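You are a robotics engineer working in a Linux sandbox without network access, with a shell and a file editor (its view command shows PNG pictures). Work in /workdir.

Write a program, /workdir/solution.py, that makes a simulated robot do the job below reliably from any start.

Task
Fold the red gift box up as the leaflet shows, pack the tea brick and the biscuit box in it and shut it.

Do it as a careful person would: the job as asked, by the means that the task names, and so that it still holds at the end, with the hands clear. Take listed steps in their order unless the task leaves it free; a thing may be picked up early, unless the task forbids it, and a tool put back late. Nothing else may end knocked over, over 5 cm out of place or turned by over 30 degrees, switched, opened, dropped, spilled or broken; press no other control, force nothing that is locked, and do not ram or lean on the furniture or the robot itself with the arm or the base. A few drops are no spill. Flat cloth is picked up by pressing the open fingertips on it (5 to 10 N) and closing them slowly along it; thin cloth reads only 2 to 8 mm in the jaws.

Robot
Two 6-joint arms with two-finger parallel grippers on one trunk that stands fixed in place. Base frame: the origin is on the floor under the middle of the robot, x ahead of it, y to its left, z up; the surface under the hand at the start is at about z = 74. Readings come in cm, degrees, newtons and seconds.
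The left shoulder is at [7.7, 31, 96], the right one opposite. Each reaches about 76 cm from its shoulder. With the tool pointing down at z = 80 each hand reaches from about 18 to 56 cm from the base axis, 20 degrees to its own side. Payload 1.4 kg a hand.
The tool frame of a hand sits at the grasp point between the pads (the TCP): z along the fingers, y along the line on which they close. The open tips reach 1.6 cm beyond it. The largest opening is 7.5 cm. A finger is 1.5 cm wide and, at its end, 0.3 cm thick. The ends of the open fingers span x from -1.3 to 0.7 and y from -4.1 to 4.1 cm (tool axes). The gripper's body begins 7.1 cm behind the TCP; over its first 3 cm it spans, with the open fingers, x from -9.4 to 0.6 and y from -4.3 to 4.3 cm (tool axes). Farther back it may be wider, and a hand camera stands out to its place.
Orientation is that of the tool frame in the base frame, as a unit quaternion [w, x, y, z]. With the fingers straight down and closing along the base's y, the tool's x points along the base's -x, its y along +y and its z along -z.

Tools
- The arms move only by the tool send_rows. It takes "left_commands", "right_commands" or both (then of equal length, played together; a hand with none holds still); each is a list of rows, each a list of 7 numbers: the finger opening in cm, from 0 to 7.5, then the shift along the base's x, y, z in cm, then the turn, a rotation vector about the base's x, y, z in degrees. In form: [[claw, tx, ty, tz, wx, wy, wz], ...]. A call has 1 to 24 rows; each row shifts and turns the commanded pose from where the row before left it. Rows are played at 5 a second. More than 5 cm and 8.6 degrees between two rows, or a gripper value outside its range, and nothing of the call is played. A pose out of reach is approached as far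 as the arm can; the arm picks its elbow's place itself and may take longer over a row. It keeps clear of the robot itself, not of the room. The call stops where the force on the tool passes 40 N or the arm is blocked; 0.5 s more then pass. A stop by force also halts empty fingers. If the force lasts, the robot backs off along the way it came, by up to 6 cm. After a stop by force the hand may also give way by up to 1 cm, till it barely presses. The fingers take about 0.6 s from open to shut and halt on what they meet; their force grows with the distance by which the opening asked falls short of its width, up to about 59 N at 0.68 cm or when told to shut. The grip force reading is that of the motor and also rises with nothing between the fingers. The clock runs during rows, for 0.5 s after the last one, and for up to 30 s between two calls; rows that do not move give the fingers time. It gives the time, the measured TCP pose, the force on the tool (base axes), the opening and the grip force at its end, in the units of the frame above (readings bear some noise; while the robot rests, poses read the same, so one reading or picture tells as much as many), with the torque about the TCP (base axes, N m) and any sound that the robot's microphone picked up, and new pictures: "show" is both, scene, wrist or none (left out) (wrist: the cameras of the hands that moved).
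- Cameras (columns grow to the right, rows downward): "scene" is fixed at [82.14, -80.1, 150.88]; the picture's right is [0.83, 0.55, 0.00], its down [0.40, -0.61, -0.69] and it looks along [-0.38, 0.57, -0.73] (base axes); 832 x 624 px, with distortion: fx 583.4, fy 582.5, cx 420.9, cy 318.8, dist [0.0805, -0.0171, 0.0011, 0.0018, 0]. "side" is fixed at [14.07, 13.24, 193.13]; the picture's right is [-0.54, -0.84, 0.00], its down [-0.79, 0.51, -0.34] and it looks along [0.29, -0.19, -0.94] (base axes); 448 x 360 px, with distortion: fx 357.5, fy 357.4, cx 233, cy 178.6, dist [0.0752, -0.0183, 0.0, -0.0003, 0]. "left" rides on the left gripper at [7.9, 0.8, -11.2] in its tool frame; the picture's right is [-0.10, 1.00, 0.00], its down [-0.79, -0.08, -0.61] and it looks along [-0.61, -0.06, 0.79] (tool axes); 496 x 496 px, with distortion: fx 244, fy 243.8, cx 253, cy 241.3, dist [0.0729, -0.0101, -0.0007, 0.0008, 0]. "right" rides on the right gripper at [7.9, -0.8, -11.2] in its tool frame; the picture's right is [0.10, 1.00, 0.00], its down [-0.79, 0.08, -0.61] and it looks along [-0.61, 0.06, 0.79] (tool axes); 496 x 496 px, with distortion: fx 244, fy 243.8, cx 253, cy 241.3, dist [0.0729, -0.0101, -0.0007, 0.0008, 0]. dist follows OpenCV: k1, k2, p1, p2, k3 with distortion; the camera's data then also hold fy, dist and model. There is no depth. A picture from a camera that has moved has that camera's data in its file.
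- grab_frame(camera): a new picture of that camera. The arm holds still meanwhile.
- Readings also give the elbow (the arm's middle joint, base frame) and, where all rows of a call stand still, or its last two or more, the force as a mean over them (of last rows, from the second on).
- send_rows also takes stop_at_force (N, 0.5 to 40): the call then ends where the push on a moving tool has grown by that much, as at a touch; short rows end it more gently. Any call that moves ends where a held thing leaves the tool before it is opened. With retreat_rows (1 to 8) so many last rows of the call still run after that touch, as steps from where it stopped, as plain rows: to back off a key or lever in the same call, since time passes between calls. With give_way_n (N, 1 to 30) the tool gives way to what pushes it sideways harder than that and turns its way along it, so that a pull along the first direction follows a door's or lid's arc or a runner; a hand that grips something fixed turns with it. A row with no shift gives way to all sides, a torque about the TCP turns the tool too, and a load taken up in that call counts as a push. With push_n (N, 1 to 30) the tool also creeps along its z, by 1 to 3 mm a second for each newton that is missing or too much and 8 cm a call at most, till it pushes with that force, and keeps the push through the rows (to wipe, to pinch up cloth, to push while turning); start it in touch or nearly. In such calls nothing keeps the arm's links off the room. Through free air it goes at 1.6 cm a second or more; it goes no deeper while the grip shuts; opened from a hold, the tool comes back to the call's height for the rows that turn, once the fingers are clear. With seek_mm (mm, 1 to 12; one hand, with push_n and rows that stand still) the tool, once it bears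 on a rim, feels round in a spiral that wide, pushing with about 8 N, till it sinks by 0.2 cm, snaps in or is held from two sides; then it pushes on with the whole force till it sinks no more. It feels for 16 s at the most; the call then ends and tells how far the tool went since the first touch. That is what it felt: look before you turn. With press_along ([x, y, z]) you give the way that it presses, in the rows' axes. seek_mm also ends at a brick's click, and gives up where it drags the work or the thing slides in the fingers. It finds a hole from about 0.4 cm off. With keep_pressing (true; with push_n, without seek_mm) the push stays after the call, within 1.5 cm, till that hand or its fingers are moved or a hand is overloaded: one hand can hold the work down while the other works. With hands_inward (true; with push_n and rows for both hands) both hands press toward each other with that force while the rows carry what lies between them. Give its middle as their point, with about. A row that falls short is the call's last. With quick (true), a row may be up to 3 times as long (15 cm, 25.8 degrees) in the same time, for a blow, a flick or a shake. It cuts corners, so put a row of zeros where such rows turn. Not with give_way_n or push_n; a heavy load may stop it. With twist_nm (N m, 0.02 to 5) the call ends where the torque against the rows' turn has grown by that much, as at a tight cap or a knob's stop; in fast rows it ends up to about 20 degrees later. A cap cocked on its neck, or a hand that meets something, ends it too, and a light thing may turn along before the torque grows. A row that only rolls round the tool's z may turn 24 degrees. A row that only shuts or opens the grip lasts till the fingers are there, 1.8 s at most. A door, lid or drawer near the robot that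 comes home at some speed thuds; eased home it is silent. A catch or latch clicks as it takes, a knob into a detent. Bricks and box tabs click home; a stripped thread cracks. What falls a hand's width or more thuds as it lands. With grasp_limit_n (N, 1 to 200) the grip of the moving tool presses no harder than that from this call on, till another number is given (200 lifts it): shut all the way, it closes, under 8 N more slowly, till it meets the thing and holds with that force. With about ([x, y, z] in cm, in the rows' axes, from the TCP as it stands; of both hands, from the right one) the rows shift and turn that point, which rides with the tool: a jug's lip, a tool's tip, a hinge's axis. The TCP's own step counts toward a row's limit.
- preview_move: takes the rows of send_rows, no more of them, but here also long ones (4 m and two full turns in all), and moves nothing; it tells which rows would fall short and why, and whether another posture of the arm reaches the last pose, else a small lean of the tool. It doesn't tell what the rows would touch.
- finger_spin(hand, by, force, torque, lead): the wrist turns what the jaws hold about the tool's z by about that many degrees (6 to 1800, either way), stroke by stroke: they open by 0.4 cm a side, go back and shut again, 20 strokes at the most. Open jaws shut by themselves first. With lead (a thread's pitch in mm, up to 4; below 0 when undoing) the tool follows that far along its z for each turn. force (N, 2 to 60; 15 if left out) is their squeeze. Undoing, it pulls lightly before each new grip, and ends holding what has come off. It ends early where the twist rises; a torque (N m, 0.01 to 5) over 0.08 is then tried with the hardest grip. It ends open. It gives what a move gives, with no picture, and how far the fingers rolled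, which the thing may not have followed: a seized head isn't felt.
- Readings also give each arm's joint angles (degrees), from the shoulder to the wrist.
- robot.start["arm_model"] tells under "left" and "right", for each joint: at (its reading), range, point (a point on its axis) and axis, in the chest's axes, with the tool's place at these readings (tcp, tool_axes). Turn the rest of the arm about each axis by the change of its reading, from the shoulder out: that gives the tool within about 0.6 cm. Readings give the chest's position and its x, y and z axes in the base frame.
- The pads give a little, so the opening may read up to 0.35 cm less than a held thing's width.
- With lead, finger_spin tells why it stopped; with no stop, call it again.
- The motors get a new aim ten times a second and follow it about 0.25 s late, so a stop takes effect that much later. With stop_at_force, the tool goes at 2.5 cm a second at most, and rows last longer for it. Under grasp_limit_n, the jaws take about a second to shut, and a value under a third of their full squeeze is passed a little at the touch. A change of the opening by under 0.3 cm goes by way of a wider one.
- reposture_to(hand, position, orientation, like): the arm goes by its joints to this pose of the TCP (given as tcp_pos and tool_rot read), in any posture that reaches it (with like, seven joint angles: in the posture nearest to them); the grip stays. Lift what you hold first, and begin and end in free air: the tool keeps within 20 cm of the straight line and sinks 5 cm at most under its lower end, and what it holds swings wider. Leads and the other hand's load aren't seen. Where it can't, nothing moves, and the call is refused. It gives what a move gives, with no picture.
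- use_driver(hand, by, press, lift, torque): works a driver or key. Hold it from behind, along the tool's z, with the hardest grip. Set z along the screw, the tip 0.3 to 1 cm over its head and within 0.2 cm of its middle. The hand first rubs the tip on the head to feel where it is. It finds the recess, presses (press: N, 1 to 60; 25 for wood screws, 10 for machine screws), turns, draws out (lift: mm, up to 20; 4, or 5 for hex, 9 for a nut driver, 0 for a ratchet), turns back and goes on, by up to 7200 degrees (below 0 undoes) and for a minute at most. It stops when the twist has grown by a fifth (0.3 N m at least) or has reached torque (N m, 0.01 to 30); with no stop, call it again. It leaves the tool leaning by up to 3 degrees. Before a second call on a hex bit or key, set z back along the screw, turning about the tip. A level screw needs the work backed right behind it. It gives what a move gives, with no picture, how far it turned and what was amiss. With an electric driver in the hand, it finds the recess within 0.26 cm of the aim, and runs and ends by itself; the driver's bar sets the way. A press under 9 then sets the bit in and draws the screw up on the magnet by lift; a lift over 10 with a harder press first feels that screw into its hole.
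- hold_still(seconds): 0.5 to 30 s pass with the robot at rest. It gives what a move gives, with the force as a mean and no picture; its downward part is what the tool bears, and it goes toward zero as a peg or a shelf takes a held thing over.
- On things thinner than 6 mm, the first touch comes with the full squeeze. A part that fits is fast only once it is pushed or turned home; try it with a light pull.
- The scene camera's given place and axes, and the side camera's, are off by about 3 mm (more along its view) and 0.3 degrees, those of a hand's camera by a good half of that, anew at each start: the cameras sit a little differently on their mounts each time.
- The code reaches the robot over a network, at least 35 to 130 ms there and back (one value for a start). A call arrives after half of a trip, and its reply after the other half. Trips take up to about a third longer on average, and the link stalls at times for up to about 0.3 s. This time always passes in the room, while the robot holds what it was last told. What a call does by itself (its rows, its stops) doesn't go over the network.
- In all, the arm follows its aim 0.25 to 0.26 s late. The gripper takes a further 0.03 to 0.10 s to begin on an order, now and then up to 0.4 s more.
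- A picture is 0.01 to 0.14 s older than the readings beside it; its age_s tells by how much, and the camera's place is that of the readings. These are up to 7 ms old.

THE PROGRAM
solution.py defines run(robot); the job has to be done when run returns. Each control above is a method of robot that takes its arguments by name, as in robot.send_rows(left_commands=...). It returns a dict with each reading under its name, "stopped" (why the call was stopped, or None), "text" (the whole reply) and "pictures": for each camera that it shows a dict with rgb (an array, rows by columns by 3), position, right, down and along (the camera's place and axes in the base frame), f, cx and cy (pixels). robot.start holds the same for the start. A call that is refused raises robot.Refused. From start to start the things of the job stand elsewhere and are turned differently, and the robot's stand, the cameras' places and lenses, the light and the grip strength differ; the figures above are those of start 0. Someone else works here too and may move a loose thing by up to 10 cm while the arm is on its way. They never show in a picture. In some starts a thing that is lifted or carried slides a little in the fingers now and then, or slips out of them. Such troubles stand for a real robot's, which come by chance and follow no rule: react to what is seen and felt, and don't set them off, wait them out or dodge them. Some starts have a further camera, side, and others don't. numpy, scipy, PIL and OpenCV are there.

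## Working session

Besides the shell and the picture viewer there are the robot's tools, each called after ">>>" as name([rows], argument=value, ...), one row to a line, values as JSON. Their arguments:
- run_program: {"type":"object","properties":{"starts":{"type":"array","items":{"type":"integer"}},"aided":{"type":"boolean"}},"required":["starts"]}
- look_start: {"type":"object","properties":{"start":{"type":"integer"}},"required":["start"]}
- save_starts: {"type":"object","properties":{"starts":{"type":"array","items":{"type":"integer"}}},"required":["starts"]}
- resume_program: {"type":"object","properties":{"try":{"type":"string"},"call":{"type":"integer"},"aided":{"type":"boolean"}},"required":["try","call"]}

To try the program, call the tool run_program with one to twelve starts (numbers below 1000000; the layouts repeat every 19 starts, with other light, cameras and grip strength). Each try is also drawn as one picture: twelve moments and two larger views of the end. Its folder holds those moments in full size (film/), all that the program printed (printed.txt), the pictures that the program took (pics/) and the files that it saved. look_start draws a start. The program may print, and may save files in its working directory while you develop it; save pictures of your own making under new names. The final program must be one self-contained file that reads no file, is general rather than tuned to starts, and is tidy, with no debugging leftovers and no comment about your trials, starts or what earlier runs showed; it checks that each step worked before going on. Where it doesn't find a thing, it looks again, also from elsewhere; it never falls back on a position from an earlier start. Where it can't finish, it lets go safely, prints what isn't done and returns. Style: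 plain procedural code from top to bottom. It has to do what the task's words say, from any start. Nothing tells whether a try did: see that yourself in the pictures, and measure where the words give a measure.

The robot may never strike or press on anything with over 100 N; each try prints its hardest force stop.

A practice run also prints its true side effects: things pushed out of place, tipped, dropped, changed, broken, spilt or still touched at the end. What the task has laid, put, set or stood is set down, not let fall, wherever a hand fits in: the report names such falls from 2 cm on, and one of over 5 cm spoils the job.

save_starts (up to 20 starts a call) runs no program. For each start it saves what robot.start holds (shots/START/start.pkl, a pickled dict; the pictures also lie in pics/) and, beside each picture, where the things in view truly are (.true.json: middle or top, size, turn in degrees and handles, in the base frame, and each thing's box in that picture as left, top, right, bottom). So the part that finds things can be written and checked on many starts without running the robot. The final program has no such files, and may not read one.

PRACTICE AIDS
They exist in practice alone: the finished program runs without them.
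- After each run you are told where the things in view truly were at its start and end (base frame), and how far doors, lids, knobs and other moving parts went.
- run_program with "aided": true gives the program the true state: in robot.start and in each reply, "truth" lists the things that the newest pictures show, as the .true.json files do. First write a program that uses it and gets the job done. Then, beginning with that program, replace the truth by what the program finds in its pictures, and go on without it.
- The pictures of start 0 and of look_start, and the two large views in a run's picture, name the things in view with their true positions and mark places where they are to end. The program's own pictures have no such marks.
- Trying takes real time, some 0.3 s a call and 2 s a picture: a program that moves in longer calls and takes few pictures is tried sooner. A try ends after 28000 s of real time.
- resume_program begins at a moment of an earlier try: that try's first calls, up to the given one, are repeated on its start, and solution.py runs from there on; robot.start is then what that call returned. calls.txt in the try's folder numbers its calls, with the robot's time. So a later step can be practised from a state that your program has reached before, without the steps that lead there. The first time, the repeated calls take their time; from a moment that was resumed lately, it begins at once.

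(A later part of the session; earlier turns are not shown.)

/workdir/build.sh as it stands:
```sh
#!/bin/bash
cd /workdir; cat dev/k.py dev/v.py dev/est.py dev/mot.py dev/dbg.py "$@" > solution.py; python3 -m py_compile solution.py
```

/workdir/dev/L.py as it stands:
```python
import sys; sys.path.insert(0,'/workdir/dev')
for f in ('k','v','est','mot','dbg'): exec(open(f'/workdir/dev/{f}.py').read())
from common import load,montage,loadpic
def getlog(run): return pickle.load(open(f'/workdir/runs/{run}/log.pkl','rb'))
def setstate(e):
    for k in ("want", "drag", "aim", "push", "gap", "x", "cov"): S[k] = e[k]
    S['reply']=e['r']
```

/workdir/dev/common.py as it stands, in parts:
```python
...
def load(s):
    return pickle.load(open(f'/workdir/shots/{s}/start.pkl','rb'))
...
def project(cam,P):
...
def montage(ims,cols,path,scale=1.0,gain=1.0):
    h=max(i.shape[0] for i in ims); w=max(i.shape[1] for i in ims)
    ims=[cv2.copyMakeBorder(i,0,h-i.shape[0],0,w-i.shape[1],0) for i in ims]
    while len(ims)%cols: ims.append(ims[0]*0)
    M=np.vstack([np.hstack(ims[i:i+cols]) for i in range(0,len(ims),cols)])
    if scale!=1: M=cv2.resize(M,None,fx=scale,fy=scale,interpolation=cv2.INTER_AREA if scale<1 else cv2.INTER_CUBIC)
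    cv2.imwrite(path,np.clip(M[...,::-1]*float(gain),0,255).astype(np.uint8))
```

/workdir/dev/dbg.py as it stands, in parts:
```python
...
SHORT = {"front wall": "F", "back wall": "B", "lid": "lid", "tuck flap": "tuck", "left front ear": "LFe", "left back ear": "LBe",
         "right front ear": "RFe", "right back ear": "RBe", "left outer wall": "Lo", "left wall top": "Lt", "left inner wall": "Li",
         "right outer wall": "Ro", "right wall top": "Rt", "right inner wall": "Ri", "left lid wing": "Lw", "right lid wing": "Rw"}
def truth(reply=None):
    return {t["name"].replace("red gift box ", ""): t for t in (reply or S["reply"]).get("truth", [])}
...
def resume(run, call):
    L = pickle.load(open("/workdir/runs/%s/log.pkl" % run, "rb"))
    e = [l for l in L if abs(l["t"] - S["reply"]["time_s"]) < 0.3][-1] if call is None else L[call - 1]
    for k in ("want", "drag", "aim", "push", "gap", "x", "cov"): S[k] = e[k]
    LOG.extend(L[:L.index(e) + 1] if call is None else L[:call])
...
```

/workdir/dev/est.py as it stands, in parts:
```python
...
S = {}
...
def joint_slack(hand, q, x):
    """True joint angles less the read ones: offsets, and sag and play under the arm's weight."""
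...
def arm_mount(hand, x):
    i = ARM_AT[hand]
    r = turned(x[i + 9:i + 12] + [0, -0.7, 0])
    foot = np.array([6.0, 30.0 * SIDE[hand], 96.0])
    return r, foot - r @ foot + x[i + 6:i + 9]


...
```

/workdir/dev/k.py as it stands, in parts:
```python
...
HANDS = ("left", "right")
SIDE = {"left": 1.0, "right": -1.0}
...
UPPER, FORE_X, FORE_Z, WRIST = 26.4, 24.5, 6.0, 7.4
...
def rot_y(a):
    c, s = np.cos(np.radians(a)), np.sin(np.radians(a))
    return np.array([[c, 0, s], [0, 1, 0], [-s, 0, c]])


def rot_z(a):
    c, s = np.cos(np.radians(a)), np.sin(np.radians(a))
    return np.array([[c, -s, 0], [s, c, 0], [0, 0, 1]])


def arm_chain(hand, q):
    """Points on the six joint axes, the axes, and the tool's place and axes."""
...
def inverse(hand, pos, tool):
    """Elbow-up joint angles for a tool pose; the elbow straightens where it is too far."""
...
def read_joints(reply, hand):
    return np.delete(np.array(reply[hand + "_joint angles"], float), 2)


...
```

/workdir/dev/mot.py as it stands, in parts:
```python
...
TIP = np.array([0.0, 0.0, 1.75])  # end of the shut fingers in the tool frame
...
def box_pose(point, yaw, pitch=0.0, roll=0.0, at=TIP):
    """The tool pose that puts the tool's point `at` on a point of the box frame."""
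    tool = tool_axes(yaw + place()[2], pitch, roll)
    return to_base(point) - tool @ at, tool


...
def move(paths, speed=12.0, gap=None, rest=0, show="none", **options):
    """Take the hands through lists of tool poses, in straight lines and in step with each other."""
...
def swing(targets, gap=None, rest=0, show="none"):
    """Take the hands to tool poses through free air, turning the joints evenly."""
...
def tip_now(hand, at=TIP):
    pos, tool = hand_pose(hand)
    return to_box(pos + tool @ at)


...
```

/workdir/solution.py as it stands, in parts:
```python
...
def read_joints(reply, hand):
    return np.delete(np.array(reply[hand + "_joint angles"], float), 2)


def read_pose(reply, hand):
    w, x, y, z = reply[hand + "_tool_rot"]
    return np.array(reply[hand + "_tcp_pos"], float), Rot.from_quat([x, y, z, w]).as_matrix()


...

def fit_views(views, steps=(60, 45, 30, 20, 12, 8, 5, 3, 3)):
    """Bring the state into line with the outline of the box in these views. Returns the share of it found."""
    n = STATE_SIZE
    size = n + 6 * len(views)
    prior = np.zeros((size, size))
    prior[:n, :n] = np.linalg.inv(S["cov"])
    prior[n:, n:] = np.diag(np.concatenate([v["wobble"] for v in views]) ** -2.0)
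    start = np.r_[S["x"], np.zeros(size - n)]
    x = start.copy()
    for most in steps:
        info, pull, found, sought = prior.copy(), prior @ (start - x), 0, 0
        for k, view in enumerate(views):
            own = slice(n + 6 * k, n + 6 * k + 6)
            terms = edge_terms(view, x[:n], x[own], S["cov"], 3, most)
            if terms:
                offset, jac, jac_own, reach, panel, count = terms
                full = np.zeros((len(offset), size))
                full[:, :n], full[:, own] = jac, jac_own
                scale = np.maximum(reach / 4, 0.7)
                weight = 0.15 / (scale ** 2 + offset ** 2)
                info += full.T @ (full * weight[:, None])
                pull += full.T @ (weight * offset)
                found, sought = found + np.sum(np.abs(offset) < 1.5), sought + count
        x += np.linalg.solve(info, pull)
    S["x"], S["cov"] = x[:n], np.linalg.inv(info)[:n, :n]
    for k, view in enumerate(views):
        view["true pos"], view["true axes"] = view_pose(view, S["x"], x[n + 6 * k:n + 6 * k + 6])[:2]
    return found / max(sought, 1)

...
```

View /workdir/pics/t.png

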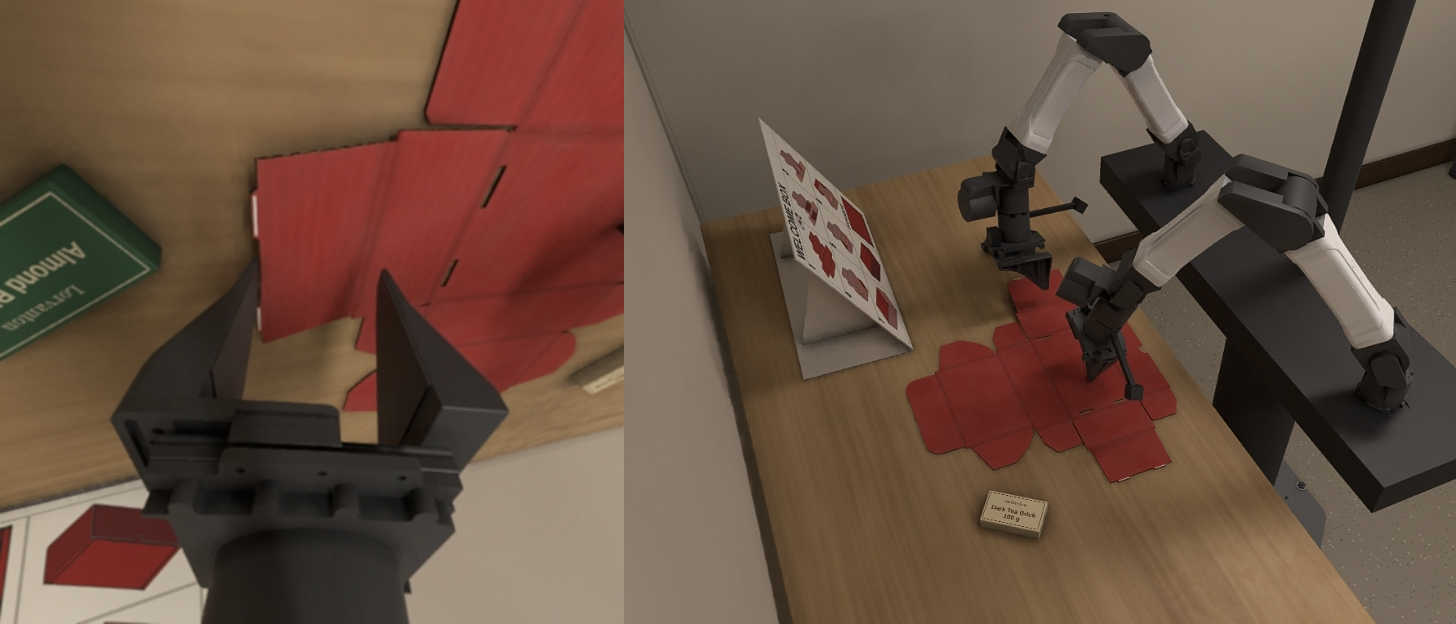

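```bash
cd /workdir; cat >> dev/dbg.py <<'E'
def fine():
    return ' '.join('%s=%.1f' % (SHORT[k], t['now']) for k, t in truth().items() if k in SHORT and abs(t['now']) > .15)
E
cat > dev/e4.py <<'E'
def main():
    resume('005_start18',10)
    L,Rr='left','right'
    oL=(-90,20,10); Y=2.5
    gap=4.0
    swing({L:box_pose((4,3,6),*oL),Rr:box_pose((-12,Y,6),90,0,-10)},show='both')
    move({L:[box_pose((4,3,2),*oL),box_pose((4,3,0.6),*oL)]},speed=6)
    move({L:[]},rest=3,push={L:(0,0,-18)})
    for roll,N in ((-8,6),(-8,3),(-20,6)):
        print('--',roll,N)
        o=(90,0,roll); at=TIP+[0,gap/2,0]
        P=lambda x,z: box_pose((x,Y,z),*o,at)
        def rep(tag): print(tag,tip_now(Rr,at)[::2],S['reply']['right_ft_force'][::2],fine())
        move({Rr:[P(-12.9,2)]},gap={Rr:gap})
        move({Rr:[P(-12.9,0.2)]},speed=6,rest=1); rep('down')
        move({Rr:[P(-12.3,.2)]},speed=3,rest=2,push={Rr:(N,0,-1)}); rep('edge')
        for z in (.5,.7,.9,None,None,1.2,None,1.6,None):
            move({Rr:[P(-12.3,z)] if z else []},speed=3,rest=1 if z else 8); rep(z)
        move({Rr:[]},rest=2,push={Rr:(0,0,0)})
        move({Rr:[P(-13.5,1.6)]},speed=3,rest=1); rep('off')
E
./build.sh dev/e4.py
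```

```text
(no output)
```

>>> resume_program(try="005_start18", call=10, aided=true)

```text
start 18: the program ran to its end; ended at 37 s after 3 calls; force stops 0; side effects: gift box is still touched; picture: runs/014_start18/film.png
truly, at the start (base frame, cm): red gift box middle [39.9, -1.8, 74.1], turned -92.0 degrees; tea brick middle [61.8, 20.9, 75.0], turned 143.0 degrees; red gift box inside top [40.3, -1.8, 74.3], turned -92.0 degrees; biscuit box middle [39.8, -35.1, 74.9], turned -59.0 degrees; red gift box right wall top middle [39.5, -18.5, 74.1], turned to 0.0 degrees (shut 90.0, open 0.0); red gift box right outer wall middle [39.6, -14.9, 74.1], turned to -0.0 degrees (shut 90.0, open 0.0); red gift box right inner wall middle [39.4, -22.0, 74.1], turned to 0.0 degrees (shut 90.0, open 0.0); red gift box right front ear middle [30.6, -13.7, 74.1], turned to -0.0 degrees (shut 90.0, open 0.0); red gift box right back ear middle [48.6, -14.2, 74.1], turned to 0.0 degrees (shut 90.0, open 0.0); red gift box front wall middle [30.8, -1.6, 74.1], turned to 0.0 degrees (shut 90.0, open 0.0); red gift box back wall middle [49.1, -2.1, 74.1], turned to -0.0 degrees (shut 90.0, open 0.0); red gift box right lid wing middle [57.8, -13.4, 74.1], turned to 0.0 degrees (shut 90.0, open 0.0); red gift box lid middle [58.1, -2.3, 74.1], turned to -0.0 degrees (shut 90.0, open 0.0); red gift box left front ear middle [31.3, 10.5, 74.1], turned to -0.0 degrees (shut 90.0, open 0.0); red gift box left outer wall middle [40.3, 11.3, 74.1], turned to -0.0 degrees (shut 90.0, open 0.0); red gift box left back ear middle [49.3, 10.1, 74.1], turned to 0.0 degrees (shut 90.0, open 0.0)
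truly, at the end (base frame, cm): red gift box middle [40.0, -1.8, 74.1], turned -92.0 degrees; tea brick middle [61.8, 20.9, 75.0], turned 143.0 degrees; red gift box inside top [40.4, -1.8, 74.3], turned -92.0 degrees; biscuit box middle [39.8, -35.1, 74.9], turned -59.0 degrees; red gift box back wall middle [49.1, -2.1, 74.1], turned to 0.0 degrees (shut 90.0, open 0.0); red gift box front wall middle [30.8, -1.6, 74.2], turned to 0.0 degrees (shut 90.0, open 0.0); red gift box left back ear middle [49.3, 10.0, 74.1], turned to 0.0 degrees (shut 90.0, open 0.0); red gift box left outer wall middle [40.3, 11.3, 74.1], turned to 0.0 degrees (shut 90.0, open 0.0); red gift box left front ear middle [31.3, 10.5, 74.1], turned to 0.0 degrees (shut 90.0, open 0.0); red gift box left wall top middle [40.4, 14.9, 74.2], turned to -0.0 degrees (shut 90.0, open 0.0); red gift box lid middle [58.1, -2.3, 74.2], turned to -0.0 degrees (shut 90.0, open 0.0); red gift box left lid wing middle [58.4, 8.8, 74.2], turned to 0.0 degrees (shut 90.0, open 0.0); red gift box right back ear middle [48.6, -14.2, 74.1], turned to 0.0 degrees (shut 90.0, open 0.0); red gift box right front ear middle [30.6, -13.7, 74.2], turned to -0.0 degrees (shut 90.0, open 0.0); red gift box right outer wall middle [39.6, -14.9, 74.1], turned to 0.0 degrees (shut 90.0, open 0.0); red gift box left inner wall middle [40.5, 18.4, 74.2], turned to -0.0 degrees (shut 90.0, open 0.0)
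truly, parts that move: red gift box right wall top turns from 90 (shut) to 0 (open) degrees: 0 at the start, 0 to 0 on the way, 0 at the end; red gift box right outer wall turns from 90 (shut) to 0 (open) degrees: -0 at the start, -0 to -0 on the way, 0 at the end; red gift box right inner wall turns from 90 (shut) to 0 (open) degrees: 0 at the start, 0 to 0 on the way, 0 at the end; red gift box right front ear turns from 90 (shut) to 0 (open) degrees: -0 at the start, -0 to -0 on the way, -0 at the end; red gift box right back ear turns from 90 (shut) to 0 (open) degrees: 0 at the start, 0 to 0 on the way, 0 at the end; red gift box front wall turns from 90 (shut) to 0 (open) degrees: 0 at the start, 0 to 0 on the way, 0 at the end; red gift box back wall turns from 90 (shut) to 0 (open) degrees: -0 at the start, -0 to -0 on the way, 0 at the end; red gift box right lid wing turns from 90 (shut) to 0 (open) degrees: 0 at the start, 0 to 0 on the way, 0 at the end
   ! the right forearm leant on something, up to 9 N 
TROUBLE row 2 (row 2: the arm would meet the other arm; short by 2.2 cm and 3.0 degrees)
```

```bash
cd /workdir; sed -i 's/oL=(-90,20,10); Y=2.5/oL=(-90,35,18); Y=2.0/' dev/e4.py; ./build.sh dev/e4.py
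```

```text
(no output)
```

>>> resume_program(try="005_start18", call=10, aided=true)

```text
start 18: the program ran to its end; ended at 33 s after 1 calls; force stops 0; side effects: none; picture: runs/015_start18/film.png
truly, at the start (base frame, cm): red gift box middle [39.9, -1.8, 74.1], turned -92.0 degrees; tea brick middle [61.8, 20.9, 75.0], turned 143.0 degrees; red gift box inside top [40.3, -1.8, 74.3], turned -92.0 degrees; biscuit box middle [39.8, -35.1, 74.9], turned -59.0 degrees; red gift box right wall top middle [39.5, -18.5, 74.1], turned to 0.0 degrees (shut 90.0, open 0.0); red gift box right outer wall middle [39.6, -14.9, 74.1], turned to -0.0 degrees (shut 90.0, open 0.0); red gift box right inner wall middle [39.4, -22.0, 74.1], turned to 0.0 degrees (shut 90.0, open 0.0); red gift box right front ear middle [30.6, -13.7, 74.1], turned to -0.0 degrees (shut 90.0, open 0.0); red gift box right back ear middle [48.6, -14.2, 74.1], turned to 0.0 degrees (shut 90.0, open 0.0); red gift box front wall middle [30.8, -1.6, 74.1], turned to 0.0 degrees (shut 90.0, open 0.0); red gift box back wall middle [49.1, -2.1, 74.1], turned to -0.0 degrees (shut 90.0, open 0.0); red gift box right lid wing middle [57.8, -13.4, 74.1], turned to 0.0 degrees (shut 90.0, open 0.0); red gift box lid middle [58.1, -2.3, 74.1], turned to -0.0 degrees (shut 90.0, open 0.0); red gift box left front ear middle [31.3, 10.5, 74.1], turned to -0.0 degrees (shut 90.0, open 0.0); red gift box left outer wall middle [40.3, 11.3, 74.1], turned to -0.0 degrees (shut 90.0, open 0.0); red gift box left back ear middle [49.3, 10.1, 74.1], turned to 0.0 degrees (shut 90.0, open 0.0)
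truly, at the end (base frame, cm): red gift box middle [39.9, -1.8, 74.1], turned -92.0 degrees; tea brick middle [61.8, 20.9, 75.0], turned 143.0 degrees; red gift box inside top [40.3, -1.8, 74.3], turned -92.0 degrees; biscuit box middle [39.8, -35.1, 74.9], turned -59.0 degrees; red gift box left outer wall middle [40.3, 11.3, 74.1], turned to -0.0 degrees (shut 90.0, open 0.0); red gift box front wall middle [30.8, -1.6, 74.1], turned to 0.0 degrees (shut 90.0, open 0.0); red gift box left back ear middle [49.3, 10.1, 74.1], turned to 0.0 degrees (shut 90.0, open 0.0); red gift box left wall top middle [40.4, 14.9, 74.1], turned to 0.0 degrees (shut 90.0, open 0.0); red gift box right front ear middle [30.6, -13.7, 74.1], turned to -0.0 degrees (shut 90.0, open 0.0); red gift box left inner wall middle [40.5, 18.4, 74.1], turned to 0.0 degrees (shut 90.0, open 0.0); red gift box back wall middle [49.1, -2.1, 74.1], turned to -0.0 degrees (shut 90.0, open 0.0); red gift box left front ear middle [31.3, 10.5, 74.1], turned to -0.0 degrees (shut 90.0, open 0.0); red gift box right outer wall middle [39.6, -14.9, 74.1], turned to -0.0 degrees (shut 90.0, open 0.0); red gift box left lid wing middle [58.4, 8.8, 74.1], turned to 0.0 degrees (shut 90.0, open 0.0); red gift box right wall top middle [39.5, -18.5, 74.1], turned to 0.0 degrees (shut 90.0, open 0.0); red gift box lid middle [58.1, -2.3, 74.1], turned to -0.0 degrees (shut 90.0, open 0.0)
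truly, parts that move: red gift box right wall top turns from 90 (shut) to 0 (open) degrees: 0 at the start, 0 to 0 on the way, 0 at the end; red gift box right outer wall turns from 90 (shut) to 0 (open) degrees: -0 at the start, -0 to -0 on the way, -0 at the end; red gift box right inner wall turns from 90 (shut) to 0 (open) degrees: 0 at the start, 0 to 0 on the way, 0 at the end; red gift box right front ear turns from 90 (shut) to 0 (open) degrees: -0 at the start, -0 to -0 on the way, -0 at the end; red gift box right back ear turns from 90 (shut) to 0 (open) degrees: 0 at the start, 0 to 0 on the way, 0 at the end; red gift box front wall turns from 90 (shut) to 0 (open) degrees: 0 at the start, 0 to 0 on the way, 0 at the end; red gift box back wall turns from 90 (shut) to 0 (open) degrees: -0 at the start, -0 to -0 on the way, -0 at the end; red gift box right lid wing turns from 90 (shut) to 0 (open) degrees: 0 at the start, 0 to 0 on the way, 0 at the end
TROUBLE row 12 (row 12: the arm would meet the other arm; short by 1.0 cm and 2.0 degrees)
```

```bash
cd /workdir; cat > dev/shape.py <<'E'

# ---------------------------------------------------------------- the arms' bulk, as balls
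def balls(a, b, r0, r1=None, step=1.5):
    n = max(1, int(np.ceil(np.linalg.norm(np.subtract(b, a)) / step)))
    return [[*(np.array(a) + np.subtract(b, a) * i / n), r0 + ((r0 if r1 is None else r1) - r0) * i / n] for i in range(n + 1)]


GRIPPER = np.array(balls((-4.4, -4.6, -7.6), (-4.4, 4.6, -7.6), 1.8) + balls((-7.6, -3.2, -7.6), (-7.6, 3.2, -7.6), 1.8)
                   + balls((-1.2, -3.2, -7.6), (-1.2, 3.2, -7.6), 1.8) + balls((-4.4, 0, -10.5), (-4.4, 0, -19), 3.1)
                   + balls((-2, 0, -11), (7.9, 0, -11.2), 0.9) + [[8.3, 0, -11.8, 1.9]])
FINGER = np.array(balls((-0.4, 0.1, 1.55), (0.4, 0.1, 1.55), 0.2, step=0.4) + balls((0.3, 0.15, 1.2), (0, 1.2, -4.6), 0.25, 1.3, 0.7)
                  + balls((-0.7, 0.15, 1.2), (-7.8, 1.2, -4.9), 0.25, 1.3, 0.7) + balls((-2, 1.1, -4.2), (-5.5, 1.1, -4.5), 1.2))
WRIST_BALLS = np.array(balls((0, 0, 0), (0, 0, -4), 3.0) + balls((0, 0, -WRIST), (7.0, 0, -WRIST), 3.1) + balls((0, -2, 0), (0, 2, 0), 3.1))
FOREARM = np.array(balls((3, 0, 5.5), (FORE_X, 0, FORE_Z), 2.8, 2.4, 2.0) + balls((0, -2.5, 0), (0, 2.5, 0), 3.8) + balls((0, 0, 0), (3, 0, 5), 3.8))
UPPER_ARM = np.array(balls((0, 0, 2), (0, 0, UPPER), 3.0, step=2.5))


def hand_balls(pos, tool, gap):
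    local = np.vstack([GRIPPER] + [(FINGER + [0, gap / 2, 0, 0]) * [1, s, 1, 1] for s in (1, -1)])
    return np.c_[local[:, :3] @ tool.T + pos, local[:, 3]]


def arm_balls(hand, q, gap=0.0):
    points, axes, pos, tool = arm_chain(hand, q)
    r1 = rot_z(-SIDE[hand] * q[0])
    parts = ((UPPER_ARM, r1 @ rot_y(q[1]), points[1]), (FOREARM, r1 @ rot_y(q[1] + q[2] - 90), points[2]),
             (WRIST_BALLS, r1 @ rot_y(q[1] + q[2] + q[3] - 180), points[3]))
    return np.vstack([np.c_[b[:, :3] @ r.T + t, b[:, 3]] for b, r, t in parts] + [hand_balls(pos, tool, gap)])


def room_between(a, b):
    return np.min(np.linalg.norm(a[:, None, :3] - b[None, :, :3], axis=2) - a[:, None, 3] - b[None, :, 3])
E
sed -i "s/('k','v','est','mot','dbg')/('k','v','est','mot','shape','dbg')/" dev/L.py; sed -i 's#dev/mot.py dev/dbg.py#dev/mot.py dev/shape.py dev/dbg.py#' build.sh
cat > dev/t2.py <<'E'
exec(open('/workdir/dev/L.py').read())
import common
L=getlog('011_start18'); e=L[-1]; setstate(e)
ims=[]
def ov(r,cam,h,x=None,sc=3,half=85):
    q=read_joints(r,h); 
    if x is not None:
        B=arm_balls(h,q+joint_slack(h,q,x),r[h+'_finger_gap']); R,t=arm_mount(h,x); B[:,:3]=B[:,:3]@R.T+t
    else: B=arm_balls(h,q,r[h+'_finger_gap'])
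    pic=r['pictures'][cam]; uv=common.project(pic,B[:,:3]); z=(B[:,:3]-pic['position'])@np.array(pic['along'])
    im=cv2.resize(pic['rgb'],None,fx=sc,fy=sc,interpolation=cv2.INTER_CUBIC)
    im=(255*(im/255.)**0.6).astype(np.uint8)
    m=np.zeros(im.shape[:2],np.uint8)
    for (u,v),rr,zz in zip(uv,B[:,3],z): cv2.circle(m,(int((u+.5)*sc),int((v+.5)*sc)),int(rr*pic['f']/zz*sc),255,-1)
    cs,_=cv2.findContours(m,cv2.RETR_LIST,cv2.CHAIN_APPROX_NONE); cv2.drawContours(im,cs,-1,(0,255,0),1)
    c=common.project(pic,arm_chain(h,q)[0][4])*sc; H=int(half*sc)
    im=cv2.copyMakeBorder(im,H,H,H,H,0); u,v=int(c[0])+H,int(c[1])+H
    return cv2.resize(im[v-H:v+H,u-H:u+H],(480,480),interpolation=cv2.INTER_AREA)
ims=[ov(e['r'],'scene',h,e['x'],half=120) for h in HANDS]
for run in ('003_start12','003_start4'):
    pass
for s,h in ((0,'right'),(5,'right'),(9,'left'),(13,'right')):
    d=load(s)
    try: ims.append(ov(d,'scene',h,half=170))
    except Exception as ex: print(ex)
montage(ims,3,'/workdir/pics/t.png')
E
python3 dev/t2.py
```

```text
OpenCV(4.12.0) /io/opencv/modules/imgproc/src/resize.cpp:4208: error: (-215:Assertion failed) !ssize.empty() in function 'resize'
```

View /workdir/pics/t.png

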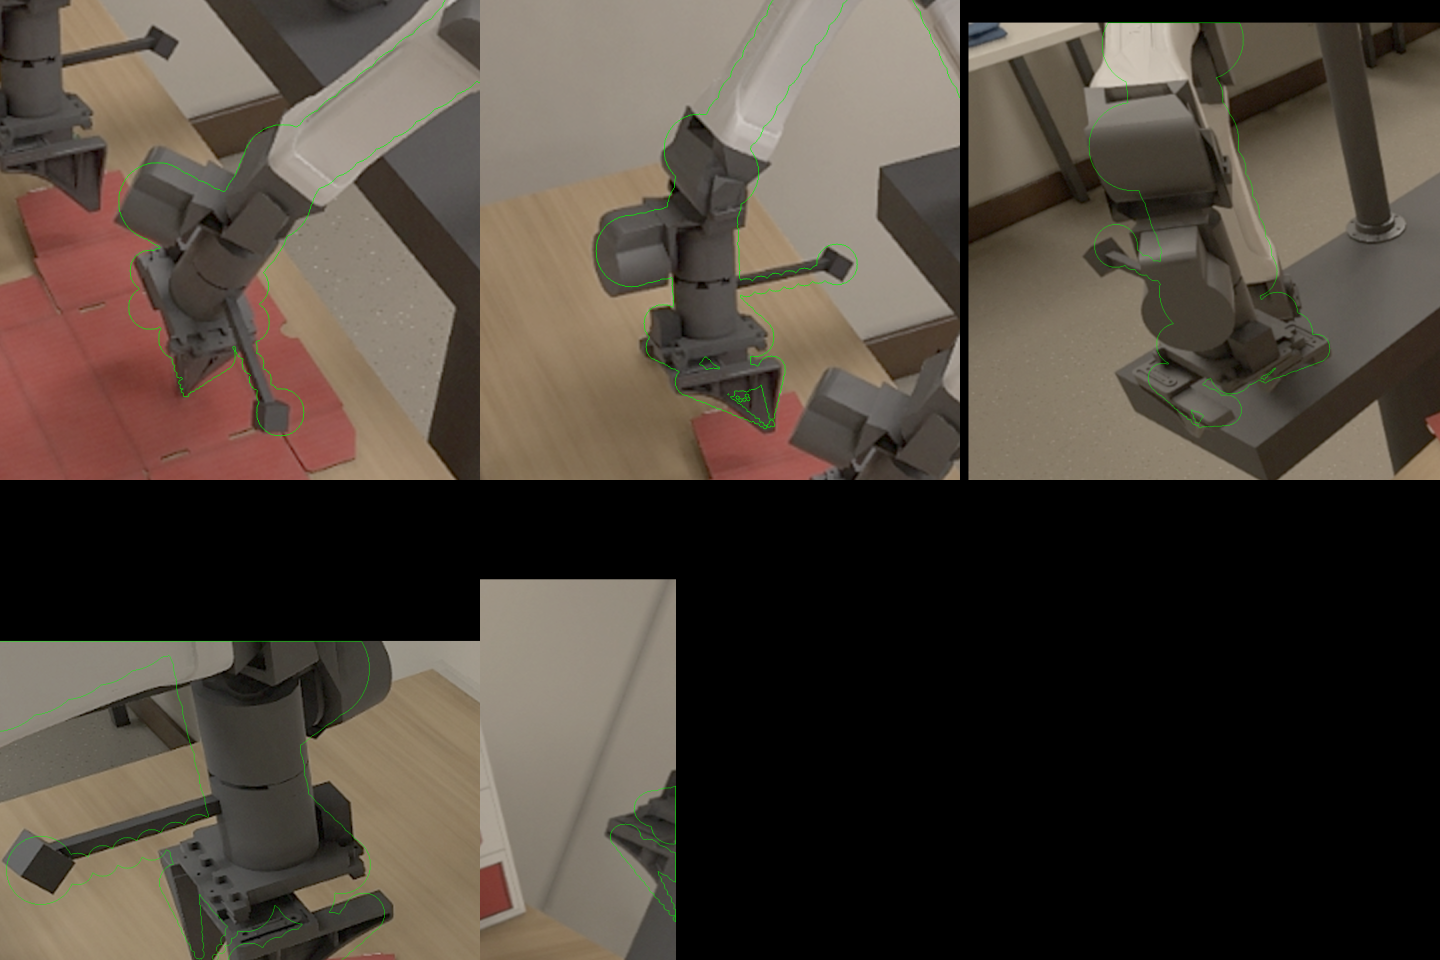

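```bash
cd /workdir; python3 - <<'E'
s=open('dev/shape.py').read()
s=s.replace("balls((-2, 0, -11), (7.9, 0, -11.2), 0.9) + [[8.3, 0, -11.8, 1.9]])","balls((-2, 0, -12), (7.9, 0, -12), 0.8) + [[8.6, 0, -12.0, 1.9], [-8.3, 0, -10.5, 1.8]])")
s=s.replace("WRIST_BALLS = np.array(balls((0, 0, 0), (0, 0, -4), 3.0) + balls((0, 0, -WRIST), (7.0, 0, -WRIST), 3.1) + balls((0, -2, 0), (0, 2, 0), 3.1))",
"WRIST_BALLS = np.array(balls((0, 0, 0), (0, 0, -4), 3.2) + balls((0, 0, -WRIST), (6.5, 0, -WRIST), 3.6) + balls((0, -1.5, 0), (0, 1.5, 0), 3.5))")
s=s.replace("FOREARM = np.array(balls((3, 0, 5.5), (FORE_X, 0, FORE_Z), 2.8, 2.4, 2.0) + balls((0, -2.5, 0), (0, 2.5, 0), 3.8) + balls((0, 0, 0), (3, 0, 5), 3.8))",
"FOREARM = np.array(balls((3, -1.3, 5.5), (FORE_X, -1.5, FORE_Z), 2.8, step=2) + balls((3, 1.3, 5.5), (FORE_X, 1.5, FORE_Z), 2.8, step=2)\n                   + balls((0, -2, 0), (0, 2, 0), 3.8) + balls((0, 0, 0), (3, 0, 5), 3.8))")
open('dev/shape.py','w').write(s)
E
cat > dev/t3.py <<'E'
exec(open('/workdir/dev/L.py').read())
def room(ql,qr,gl=0,gr=0,true=True):
    out=[]
    for h,q,g in (('left',ql,gl),('right',qr,gr)):
        if true:
            B=arm_balls(h,q+joint_slack(h,q,S['x']),g); R,t=arm_mount(h,S['x']); B[:,:3]=B[:,:3]@R.T+t
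        else: B=arm_balls(h,q,g)
        out.append(B)
    d=np.linalg.norm(out[0][:,None,:3]-out[1][None,:,:3],axis=2)-out[0][:,None,3]-out[1][None,:,3]
    i,j=np.unravel_index(d.argmin(),d.shape)
    names=['upper']*len(UPPER_ARM)+['fore']*len(FOREARM)+['wrist']*len(WRIST_BALLS)+['grip']*len(GRIPPER)+['finger']*200
    return round(d.min(),1),names[i],names[j]
if __name__=='__main__':
  for run in ('008_start18','013_start18','014_start18','015_start18'):
    L=getlog(run)
    for e in L[-3:]:
        setstate(e); r=e['r']; a=[read_joints(r,h) for h in HANDS]
        print(run,room(*a),room(*a,true=False),room(*[inverse(h,*e['aim'][h]) for h in HANDS],true=False))
E
python3 dev/t3.py
```

```text
008_start18 (np.float64(4.2), 'fore', 'wrist') (np.float64(5.1), 'fore', 'wrist') (np.float64(2.8), 'grip', 'finger')
008_start18 (np.float64(3.8), 'fore', 'wrist') (np.float64(4.7), 'fore', 'wrist') (np.float64(2.8), 'grip', 'finger')
008_start18 (np.float64(6.5), 'fore', 'wrist') (np.float64(7.4), 'fore', 'wrist') (np.float64(6.1), 'upper', 'wrist')
013_start18 (np.float64(10.2), 'wrist', 'grip') (np.float64(9.1), 'wrist', 'grip') (np.float64(12.0), 'wrist', 'finger')
013_start18 (np.float64(14.5), 'grip', 'grip') (np.float64(12.9), 'finger', 'grip') (np.float64(14.7), 'wrist', 'grip')
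013_start18 (np.float64(1.8), 'wrist', 'grip') (np.float64(0.4), 'wrist', 'grip') (np.float64(0.7), 'wrist', 'finger')
014_start18 (np.float64(2.7), 'fore', 'wrist') (np.float64(3.5), 'fore', 'wrist') (np.float64(3.6), 'fore', 'wrist')
014_start18 (np.float64(1.2), 'fore', 'wrist') (np.float64(2.0), 'fore', 'wrist') (np.float64(1.8), 'fore', 'wrist')
014_start18 (np.float64(1.2), 'fore', 'wrist') (np.float64(2.0), 'fore', 'wrist') (np.float64(1.0), 'fore', 'wrist')
015_start18 (np.float64(26.8), 'grip', 'grip') (np.float64(25.5), 'grip', 'grip') (np.float64(25.8), 'grip', 'grip')
015_start18 (np.float64(45.2), 'grip', 'grip') (np.float64(44.6), 'grip', 'grip') (np.float64(0.3), 'wrist', 'wrist')
015_start18 (np.float64(1.4), 'grip', 'grip') (np.float64(0.3), 'wrist', 'wrist') (np.float64(2.3), 'wrist', 'wrist')
```

```bash
cd /workdir; cat > dev/dry.py <<'E'
# kinematic dry run of solution.py: python3 dev/dry.py [start]
import sys,pickle,numpy as np,os,json,glob,io,contextlib
sys.path.insert(0,'/workdir/dev'); import common
os.makedirs('/tmp/dry',exist_ok=True); os.chdir('/tmp/dry')
G={'__name__':'sol'}; exec(compile(open('/workdir/solution.py').read(),'solution.py','exec'),G)
st=int(sys.argv[1]) if len(sys.argv)>1 else 18
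S=G['S']; HANDS=G['HANDS']
names=['upper']*len(G['UPPER_ARM'])+['fore']*len(G['FOREARM'])+['wrist']*len(G['WRIST_BALLS'])+['grip']*len(G['GRIPPER'])+['finger']*200
class Mock:
    class Refused(Exception): pass
    def __init__(s):
        s.start=common.load(st); s.start['truth']=list(common.truth(st).values()); s.n=0
    def send_rows(s,show='none',**k):
        s.n+=1; r=dict(S['reply']); r['pictures']={}; r['stopped']=None
        for h in HANDS:
            q=S['want'][h]; p,t=G['forward'](h,q); x,y,z,w=G['Rot'].from_matrix(t).as_quat()
            r[h+'_tcp_pos']=p; r[h+'_tool_rot']=[w,x,y,z]; r[h+'_joint angles']=np.insert(q,2,0); r[h+'_finger_gap']=S['gap'][h]
        r['time_s']+=0.6+0.2*len(k.get('left_commands',k.get('right_commands')))
        return r
play0=G['play']
def play(tracks,gaps,*a,**k):
    n=len(next(iter(tracks.values()))); worst=(99,); low=(99,); beam=(99,)
    for i in range(n):
        B=[]
        for h in HANDS:
            q=tracks[h][i] if h in tracks else S['want'][h]; g=gaps[h][i] if h in tracks else S['gap'][h]
            b=G['arm_balls'](h,q+G['joint_slack'](h,q,S['x']),g); R,t=G['arm_mount'](h,S['x']); b[:,:3]=b[:,:3]@R.T+t; B.append(b)
            z=b[:,2]-b[:,3]-74; j=z.argmin(); nf=names.index('finger')
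            j=z[:nf].argmin(); low=min(low,(round(z[j],1),h,names[j],i))
            w=names.index('wrist'); d=np.hypot(np.maximum(b[w:,0]-16,0),np.maximum(b[w:,2]-84,0))-b[w:,3]; beam=min(beam,(round(d.min(),1),h,names[w+d.argmin()],i))
        d=np.linalg.norm(B[0][:,None,:3]-B[1][None,:,:3],axis=2)-B[0][:,None,3]-B[1][None,:,3]
        u,v=np.unravel_index(d.argmin(),d.shape); worst=min(worst,(round(d.min(),1),names[u],names[v],i))
    line=sys._getframe(2).f_lineno; src=open('/workdir/solution.py').read().split('\n')[line-1].strip()[:70]
    for tag,v,lim in (('ARMS',worst,3.0),('TABLE',low,1.0),('BEAM',beam,2.0)):
        if v[0]<lim: print('DRY',tag,*v,'of',n,'|',src,file=sys.stderr)
    return play0(tracks,gaps,*a,**k)
G['play']=play
G['fit_views']=lambda views,**k:1.0
G['DRY']=True
m=Mock(); buf=io.StringIO()
with contextlib.redirect_stdout(buf): G['run'](m)
for l in buf.getvalue().split('\n'):
    if 'TROUBLE' in l or '-v' in sys.argv: print(l)
print('dry calls',m.n,'time',round(S['reply']['time_s']))
E
sed -i 's/oL=(-90,35,18); Y=2.0/oL=(-90,20,10); Y=-2.0/' dev/e4.py; ./build.sh dev/e4.py; python3 dev/dry.py
```

```text
dry calls 45 time 65DRY ARMS 2.5 fore wrist 5 of 6 | move({L:[box_pose((4,3,2),*oL),box_pose((4,3,0.6),*oL)]},speed=6)
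DRY ARMS 2.5 fore wrist 0 of 3 | move({L:[]},rest=3,push={L:(0,0,-18)})
DRY ARMS 2.4 grip grip 1 of 2 | move({Rr:[P(-12.9,2)]},gap={Rr:gap})
DRY ARMS 2.0 grip grip 1 of 3 | move({Rr:[P(-12.9,0.2)]},speed=6,rest=1); rep('down')
DRY ARMS 1.4 grip grip 1 of 4 | move({Rr:[P(-12.3,.2)]},speed=3,rest=2,push={Rr:(N,0,-1)}); rep('edge'
DRY ARMS 1.4 grip grip 0 of 2 | move({Rr:[P(-12.3,z)] if z else []},speed=3,rest=1 if z else 8); rep(z
DRY ARMS 1.4 grip grip 0 of 2 | move({Rr:[P(-12.3,z)] if z else []},speed=3,rest=1 if z else 8); rep(z
DRY ARMS 1.5 grip grip 0 of 2 | move({Rr:[P(-12.3,z)] if z else []},speed=3,rest=1 if z else 8); rep(z
DRY ARMS 1.5 grip grip 0 of 8 | move({Rr:[P(-12.3,z)] if z else []},speed=3,rest=1 if z else 8); rep(z
DRY ARMS 1.5 grip grip 0 of 8 | move({Rr:[P(-12.3,z)] if z else []},speed=3,rest=1 if z else 8); rep(z
DRY ARMS 1.5 grip grip 0 of 2 | move({Rr:[P(-12.3,z)] if z else []},speed=3,rest=1 if z else 8); rep(z
DRY ARMS 1.5 grip grip 0 of 8 | move({Rr:[P(-12.3,z)] if z else []},speed=3,rest=1 if z else 8); rep(z
DRY ARMS 1.7 grip grip 0 of 2 | move({Rr:[P(-12.3,z)] if z else []},speed=3,rest=1 if z else 8); rep(z
DRY ARMS 1.7 grip grip 0 of 8 | move({Rr:[P(-12.3,z)] if z else []},speed=3,rest=1 if z else 8); rep(z
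DRY ARMS 1.7 grip grip 0 of 2 | move({Rr:[]},rest=2,push={Rr:(0,0,0)})
DRY ARMS 2.2 grip grip 0 of 3 | move({Rr:[P(-13.5,1.6)]},speed=3,rest=1); rep('off')
DRY ARMS 2.4 grip grip 0 of 1 | move({Rr:[P(-12.9,2)]},gap={Rr:gap})
DRY ARMS 2.0 grip grip 1 of 3 | move({Rr:[P(-12.9,0.2)]},speed=6,rest=1); rep('down')
DRY ARMS 1.4 grip grip 1 of 4 | move({Rr:[P(-12.3,.2)]},speed=3,rest=2,push={Rr:(N,0,-1)}); rep('edge'
DRY ARMS 1.4 grip grip 0 of 2 | move({Rr:[P(-12.3,z)] if z else []},speed=3,rest=1 if z else 8); rep(z
DRY ARMS 1.4 grip grip 0 of 2 | move({Rr:[P(-12.3,z)] if z else []},speed=3,rest=1 if z else 8); rep(z
DRY ARMS 1.5 grip grip 0 of 2 | move({Rr:[P(-12.3,z)] if z else []},speed=3,rest=1 if z else 8); rep(z
DRY ARMS 1.5 grip grip 0 of 8 | move({Rr:[P(-12.3,z)] if z else []},speed=3,rest=1 if z else 8); rep(z
DRY ARMS 1.5 grip grip 0 of 8 | move({Rr:[P(-12.3,z)] if z else []},speed=3,rest=1 if z else 8); rep(z
DRY ARMS 1.5 grip grip 0 of 2 | move({Rr:[P(-12.3,z)] if z else []},speed=3,rest=1 if z else 8); rep(z
DRY ARMS 1.5 grip grip 0 of 8 | move({Rr:[P(-12.3,z)] if z else []},speed=3,rest=1 if z else 8); rep(z
DRY ARMS 1.7 grip grip 0 of 2 | move({Rr:[P(-12.3,z)] if z else []},speed=3,rest=1 if z else 8); rep(z
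DRY ARMS 1.7 grip grip 0 of 8 | move({Rr:[P(-12.3,z)] if z else []},speed=3,rest=1 if z else 8); rep(z
DRY ARMS 1.7 grip grip 0 of 2 | move({Rr:[]},rest=2,push={Rr:(0,0,0)})
DRY ARMS 2.2 grip grip 0 of 3 | move({Rr:[P(-13.5,1.6)]},speed=3,rest=1); rep('off')
```

```bash
cd /workdir; python3 - <<'E'
s=open('dev/dry.py').read()
s=s.replace("if v[0]<lim: print('DRY',tag,*v,'of',n,'|',src,file=sys.stderr)","if v[0]<lim: W[tag,src]=min(W.get((tag,src),(99,)),(*v,'of',n))")
s=s.replace("play0=G['play']","play0=G['play']; W={}")
s+="for (tag,src),v in sorted(W.items(),key=lambda kv:kv[1][0])[:8]: print(tag,*v,'|',src)\n"
open('dev/dry.py','w').write(s)
E
sed -i 's/oL=(-90,20,10); Y=-2.0/oL=(-30,10,-25); Y=-2.0/; s/(4,3,/(4,2,/g' dev/e4.py; ./build.sh dev/e4.py; python3 dev/dry.py
```

```text
dry calls 45 time 65
```

>>> resume_program(try="005_start18", call=10, aided=true)

```text
start 18: the program ran to its end; ended at 94 s after 45 calls; force stops 0; side effects: gift box is still touched; picture: runs/016_start18/film.png
truly, at the start (base frame, cm): red gift box middle [39.9, -1.8, 74.1], turned -92.0 degrees; tea brick middle [61.8, 20.9, 75.0], turned 143.0 degrees; red gift box inside top [40.3, -1.8, 74.3], turned -92.0 degrees; biscuit box middle [39.8, -35.1, 74.9], turned -59.0 degrees; red gift box right wall top middle [39.5, -18.5, 74.1], turned to 0.0 degrees (shut 90.0, open 0.0); red gift box right outer wall middle [39.6, -14.9, 74.1], turned to -0.0 degrees (shut 90.0, open 0.0); red gift box right inner wall middle [39.4, -22.0, 74.1], turned to 0.0 degrees (shut 90.0, open 0.0); red gift box right front ear middle [30.6, -13.7, 74.1], turned to -0.0 degrees (shut 90.0, open 0.0); red gift box right back ear middle [48.6, -14.2, 74.1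], turned to 0.0 degrees (shut 90.0, open 0.0); red gift box front wall middle [30.8, -1.6, 74.1], turned to 0.0 degrees (shut 90.0, open 0.0); red gift box back wall middle [49.1, -2.1, 74.1], turned to -0.0 degrees (shut 90.0, open 0.0); red gift box right lid wing middle [57.8, -13.4, 74.1], turned to 0.0 degrees (shut 90.0, open 0.0); red gift box lid middle [58.1, -2.3, 74.1], turned to -0.0 degrees (shut 90.0, open 0.0); red gift box left front ear middle [31.3, 10.5, 74.1], turned to -0.0 degrees (shut 90.0, open 0.0); red gift box left outer wall middle [40.3, 11.3, 74.1], turned to -0.0 degrees (shut 90.0, open 0.0); red gift box left back ear middle [49.3, 10.1, 74.1], turned to 0.0 degrees (shut 90.0, open 0.0)
truly, at the end (base frame, cm): red gift box middle [40.0, -1.8, 74.1], turned -91.0 degrees; tea brick middle [61.8, 20.9, 75.0], turned 143.0 degrees; red gift box inside top [40.4, -1.9, 74.3], turned -91.0 degrees; biscuit box middle [39.8, -35.1, 74.9], turned -59.0 degrees; red gift box front wall middle [30.8, -1.6, 74.2], turned to 0.3 degrees (shut 90.0, open 0.0); red gift box back wall middle [49.1, -2.1, 74.1], turned to 0.0 degrees (shut 90.0, open 0.0); red gift box left back ear middle [49.3, 10.0, 74.2], turned to 0.0 degrees (shut 90.0, open 0.0); red gift box right front ear middle [30.7, -13.7, 74.2], turned to -0.0 degrees (shut 90.0, open 0.0); red gift box left outer wall middle [40.3, 11.2, 74.1], turned to 0.0 degrees (shut 90.0, open 0.0); red gift box lid middle [58.1, -2.3, 74.2], turned to -0.0 degrees (shut 90.0, open 0.0); red gift box left wall top middle [40.4, 14.8, 74.2], turned to -0.0 degrees (shut 90.0, open 0.0); red gift box left front ear middle [31.3, 10.5, 74.2], turned to 0.0 degrees (shut 90.0, open 0.0);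 red gift box right back ear middle [48.7, -14.2, 74.2], turned to 0.0 degrees (shut 90.0, open 0.0); red gift box right outer wall middle [39.6, -14.9, 74.1], turned to 0.0 degrees (shut 90.0, open 0.0); red gift box left lid wing middle [58.4, 8.8, 74.2], turned to 0.0 degrees (shut 90.0, open 0.0); red gift box left inner wall middle [40.5, 18.4, 74.2], turned to -0.0 degrees (shut 90.0, open 0.0)
truly, parts that move: red gift box right wall top turns from 90 (shut) to 0 (open) degrees: 0 at the start, 0 to 0 on the way, -0 at the end; red gift box right outer wall turns from 90 (shut) to 0 (open) degrees: -0 at the start, -0 to -0 on the way, 0 at the end; red gift box right inner wall turns from 90 (shut) to 0 (open) degrees: 0 at the start, 0 to 0 on the way, 0 at the end; red gift box right front ear turns from 90 (shut) to 0 (open) degrees: -0 at the start, -0 to -0 on the way, -0 at the end; red gift box right back ear turns from 90 (shut) to 0 (open) degrees: 0 at the start, 0 to 0 on the way, 0 at the end; red gift box front wall turns from 90 (shut) to 0 (open) degrees: 0 at the start, 0 to 4.8 on the way, 0.3 at the end; red gift box back wall turns from 90 (shut) to 0 (open) degrees: -0 at the start, -0 to -0 on the way, 0 at the end; red gift box right lid wing turns from 90 (shut) to 0 (open) degrees: 0 at the start, 0 to 0 on the way, 0 at the end
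-- -8 6
down [-13.03   0.23] [-1.1, 4.0] 
edge [-12.26   0.3 ] [-7.8, 2.5] 
0.5 [-12.21   0.41] [-4.5, -2.2] F=0.3
0.7 [-12.21   0.57] [-5.0, -2.4] F=1.8
0.9 [-12.21   0.75] [-4.2, -2.9] F=3.2
None [-12.2    0.76] [-4.3, -2.5] F=3.3
None [-12.2    0.77] [-3.8, -2.3] F=3.3
1.2 [-12.19   0.93] [-4.3, -1.7] F=4.7
None [-12.19   0.94] [-4.7, -2.7] F=4.8
1.6 [-10.29   1.93] [-0.1, -1.1] F=0.3
None [-10.21   1.94] [-0.5, -1.7] F=0.3
off [-13.42   1.47] [1.7, -0.8] F=0.3
-- -8 3
down [-12.97   0.23] [0.1, 5.4] F=0.3
edge [-12.4    0.27] [-3.5, 1.7] 
0.5 [-12.34   0.38] [-3.2, -2.9] F=0.4
0.7 [-12.34   0.5 ] [-2.5, -2.7] F=1.2
0.9 [-12.34   0.64] [-2.2, -2.8] F=2.5
None [-12.34   0.66] [-2.9, -2.3] F=2.7
None [-12.34   0.68] [-2.4, -2.2] F=2.9
1.2 [-11.8    1.28] [-0.5, -1.4] F=1.1
None [-11.77   1.3 ] [-1.7, -1.4] F=1.1
1.6 [-11.43   1.71] [-0.4, -1.1] F=1.1
None [-11.41   1.73] [0.0, -1.1] F=1.1
off [-13.43   1.48] [1.0, -0.7] F=1.1
-- -20 6
down [-13.03   0.31] [-1.0, 5.3] F=1.1
edge [-12.27   0.39] [-8.0, 3.8] F=0.8
0.5 [-12.2    0.47] [-5.4, -2.5] F=0.7
0.7 [-12.21   0.51] [-5.3, -2.0] F=1.0
0.9 [-12.22   0.68] [-5.2, -2.5] F=2.6
None [-12.21   0.68] [-5.8, -1.9] F=2.7
None [-12.22   0.69] [-5.0, -3.0] F=2.7
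1.2 [-12.18   0.89] [-5.0, -2.3] F=4.4
None [-12.17   0.9 ] [-5.0, -2.7] F=4.5
1.6 [-10.56   1.8 ] [-0.2, -0.9] F=0.3
None [-10.5    1.87] [-0.6, -2.1] F=0.3
off [-13.46   1.62] [0.9, -0.2] F=0.3
```

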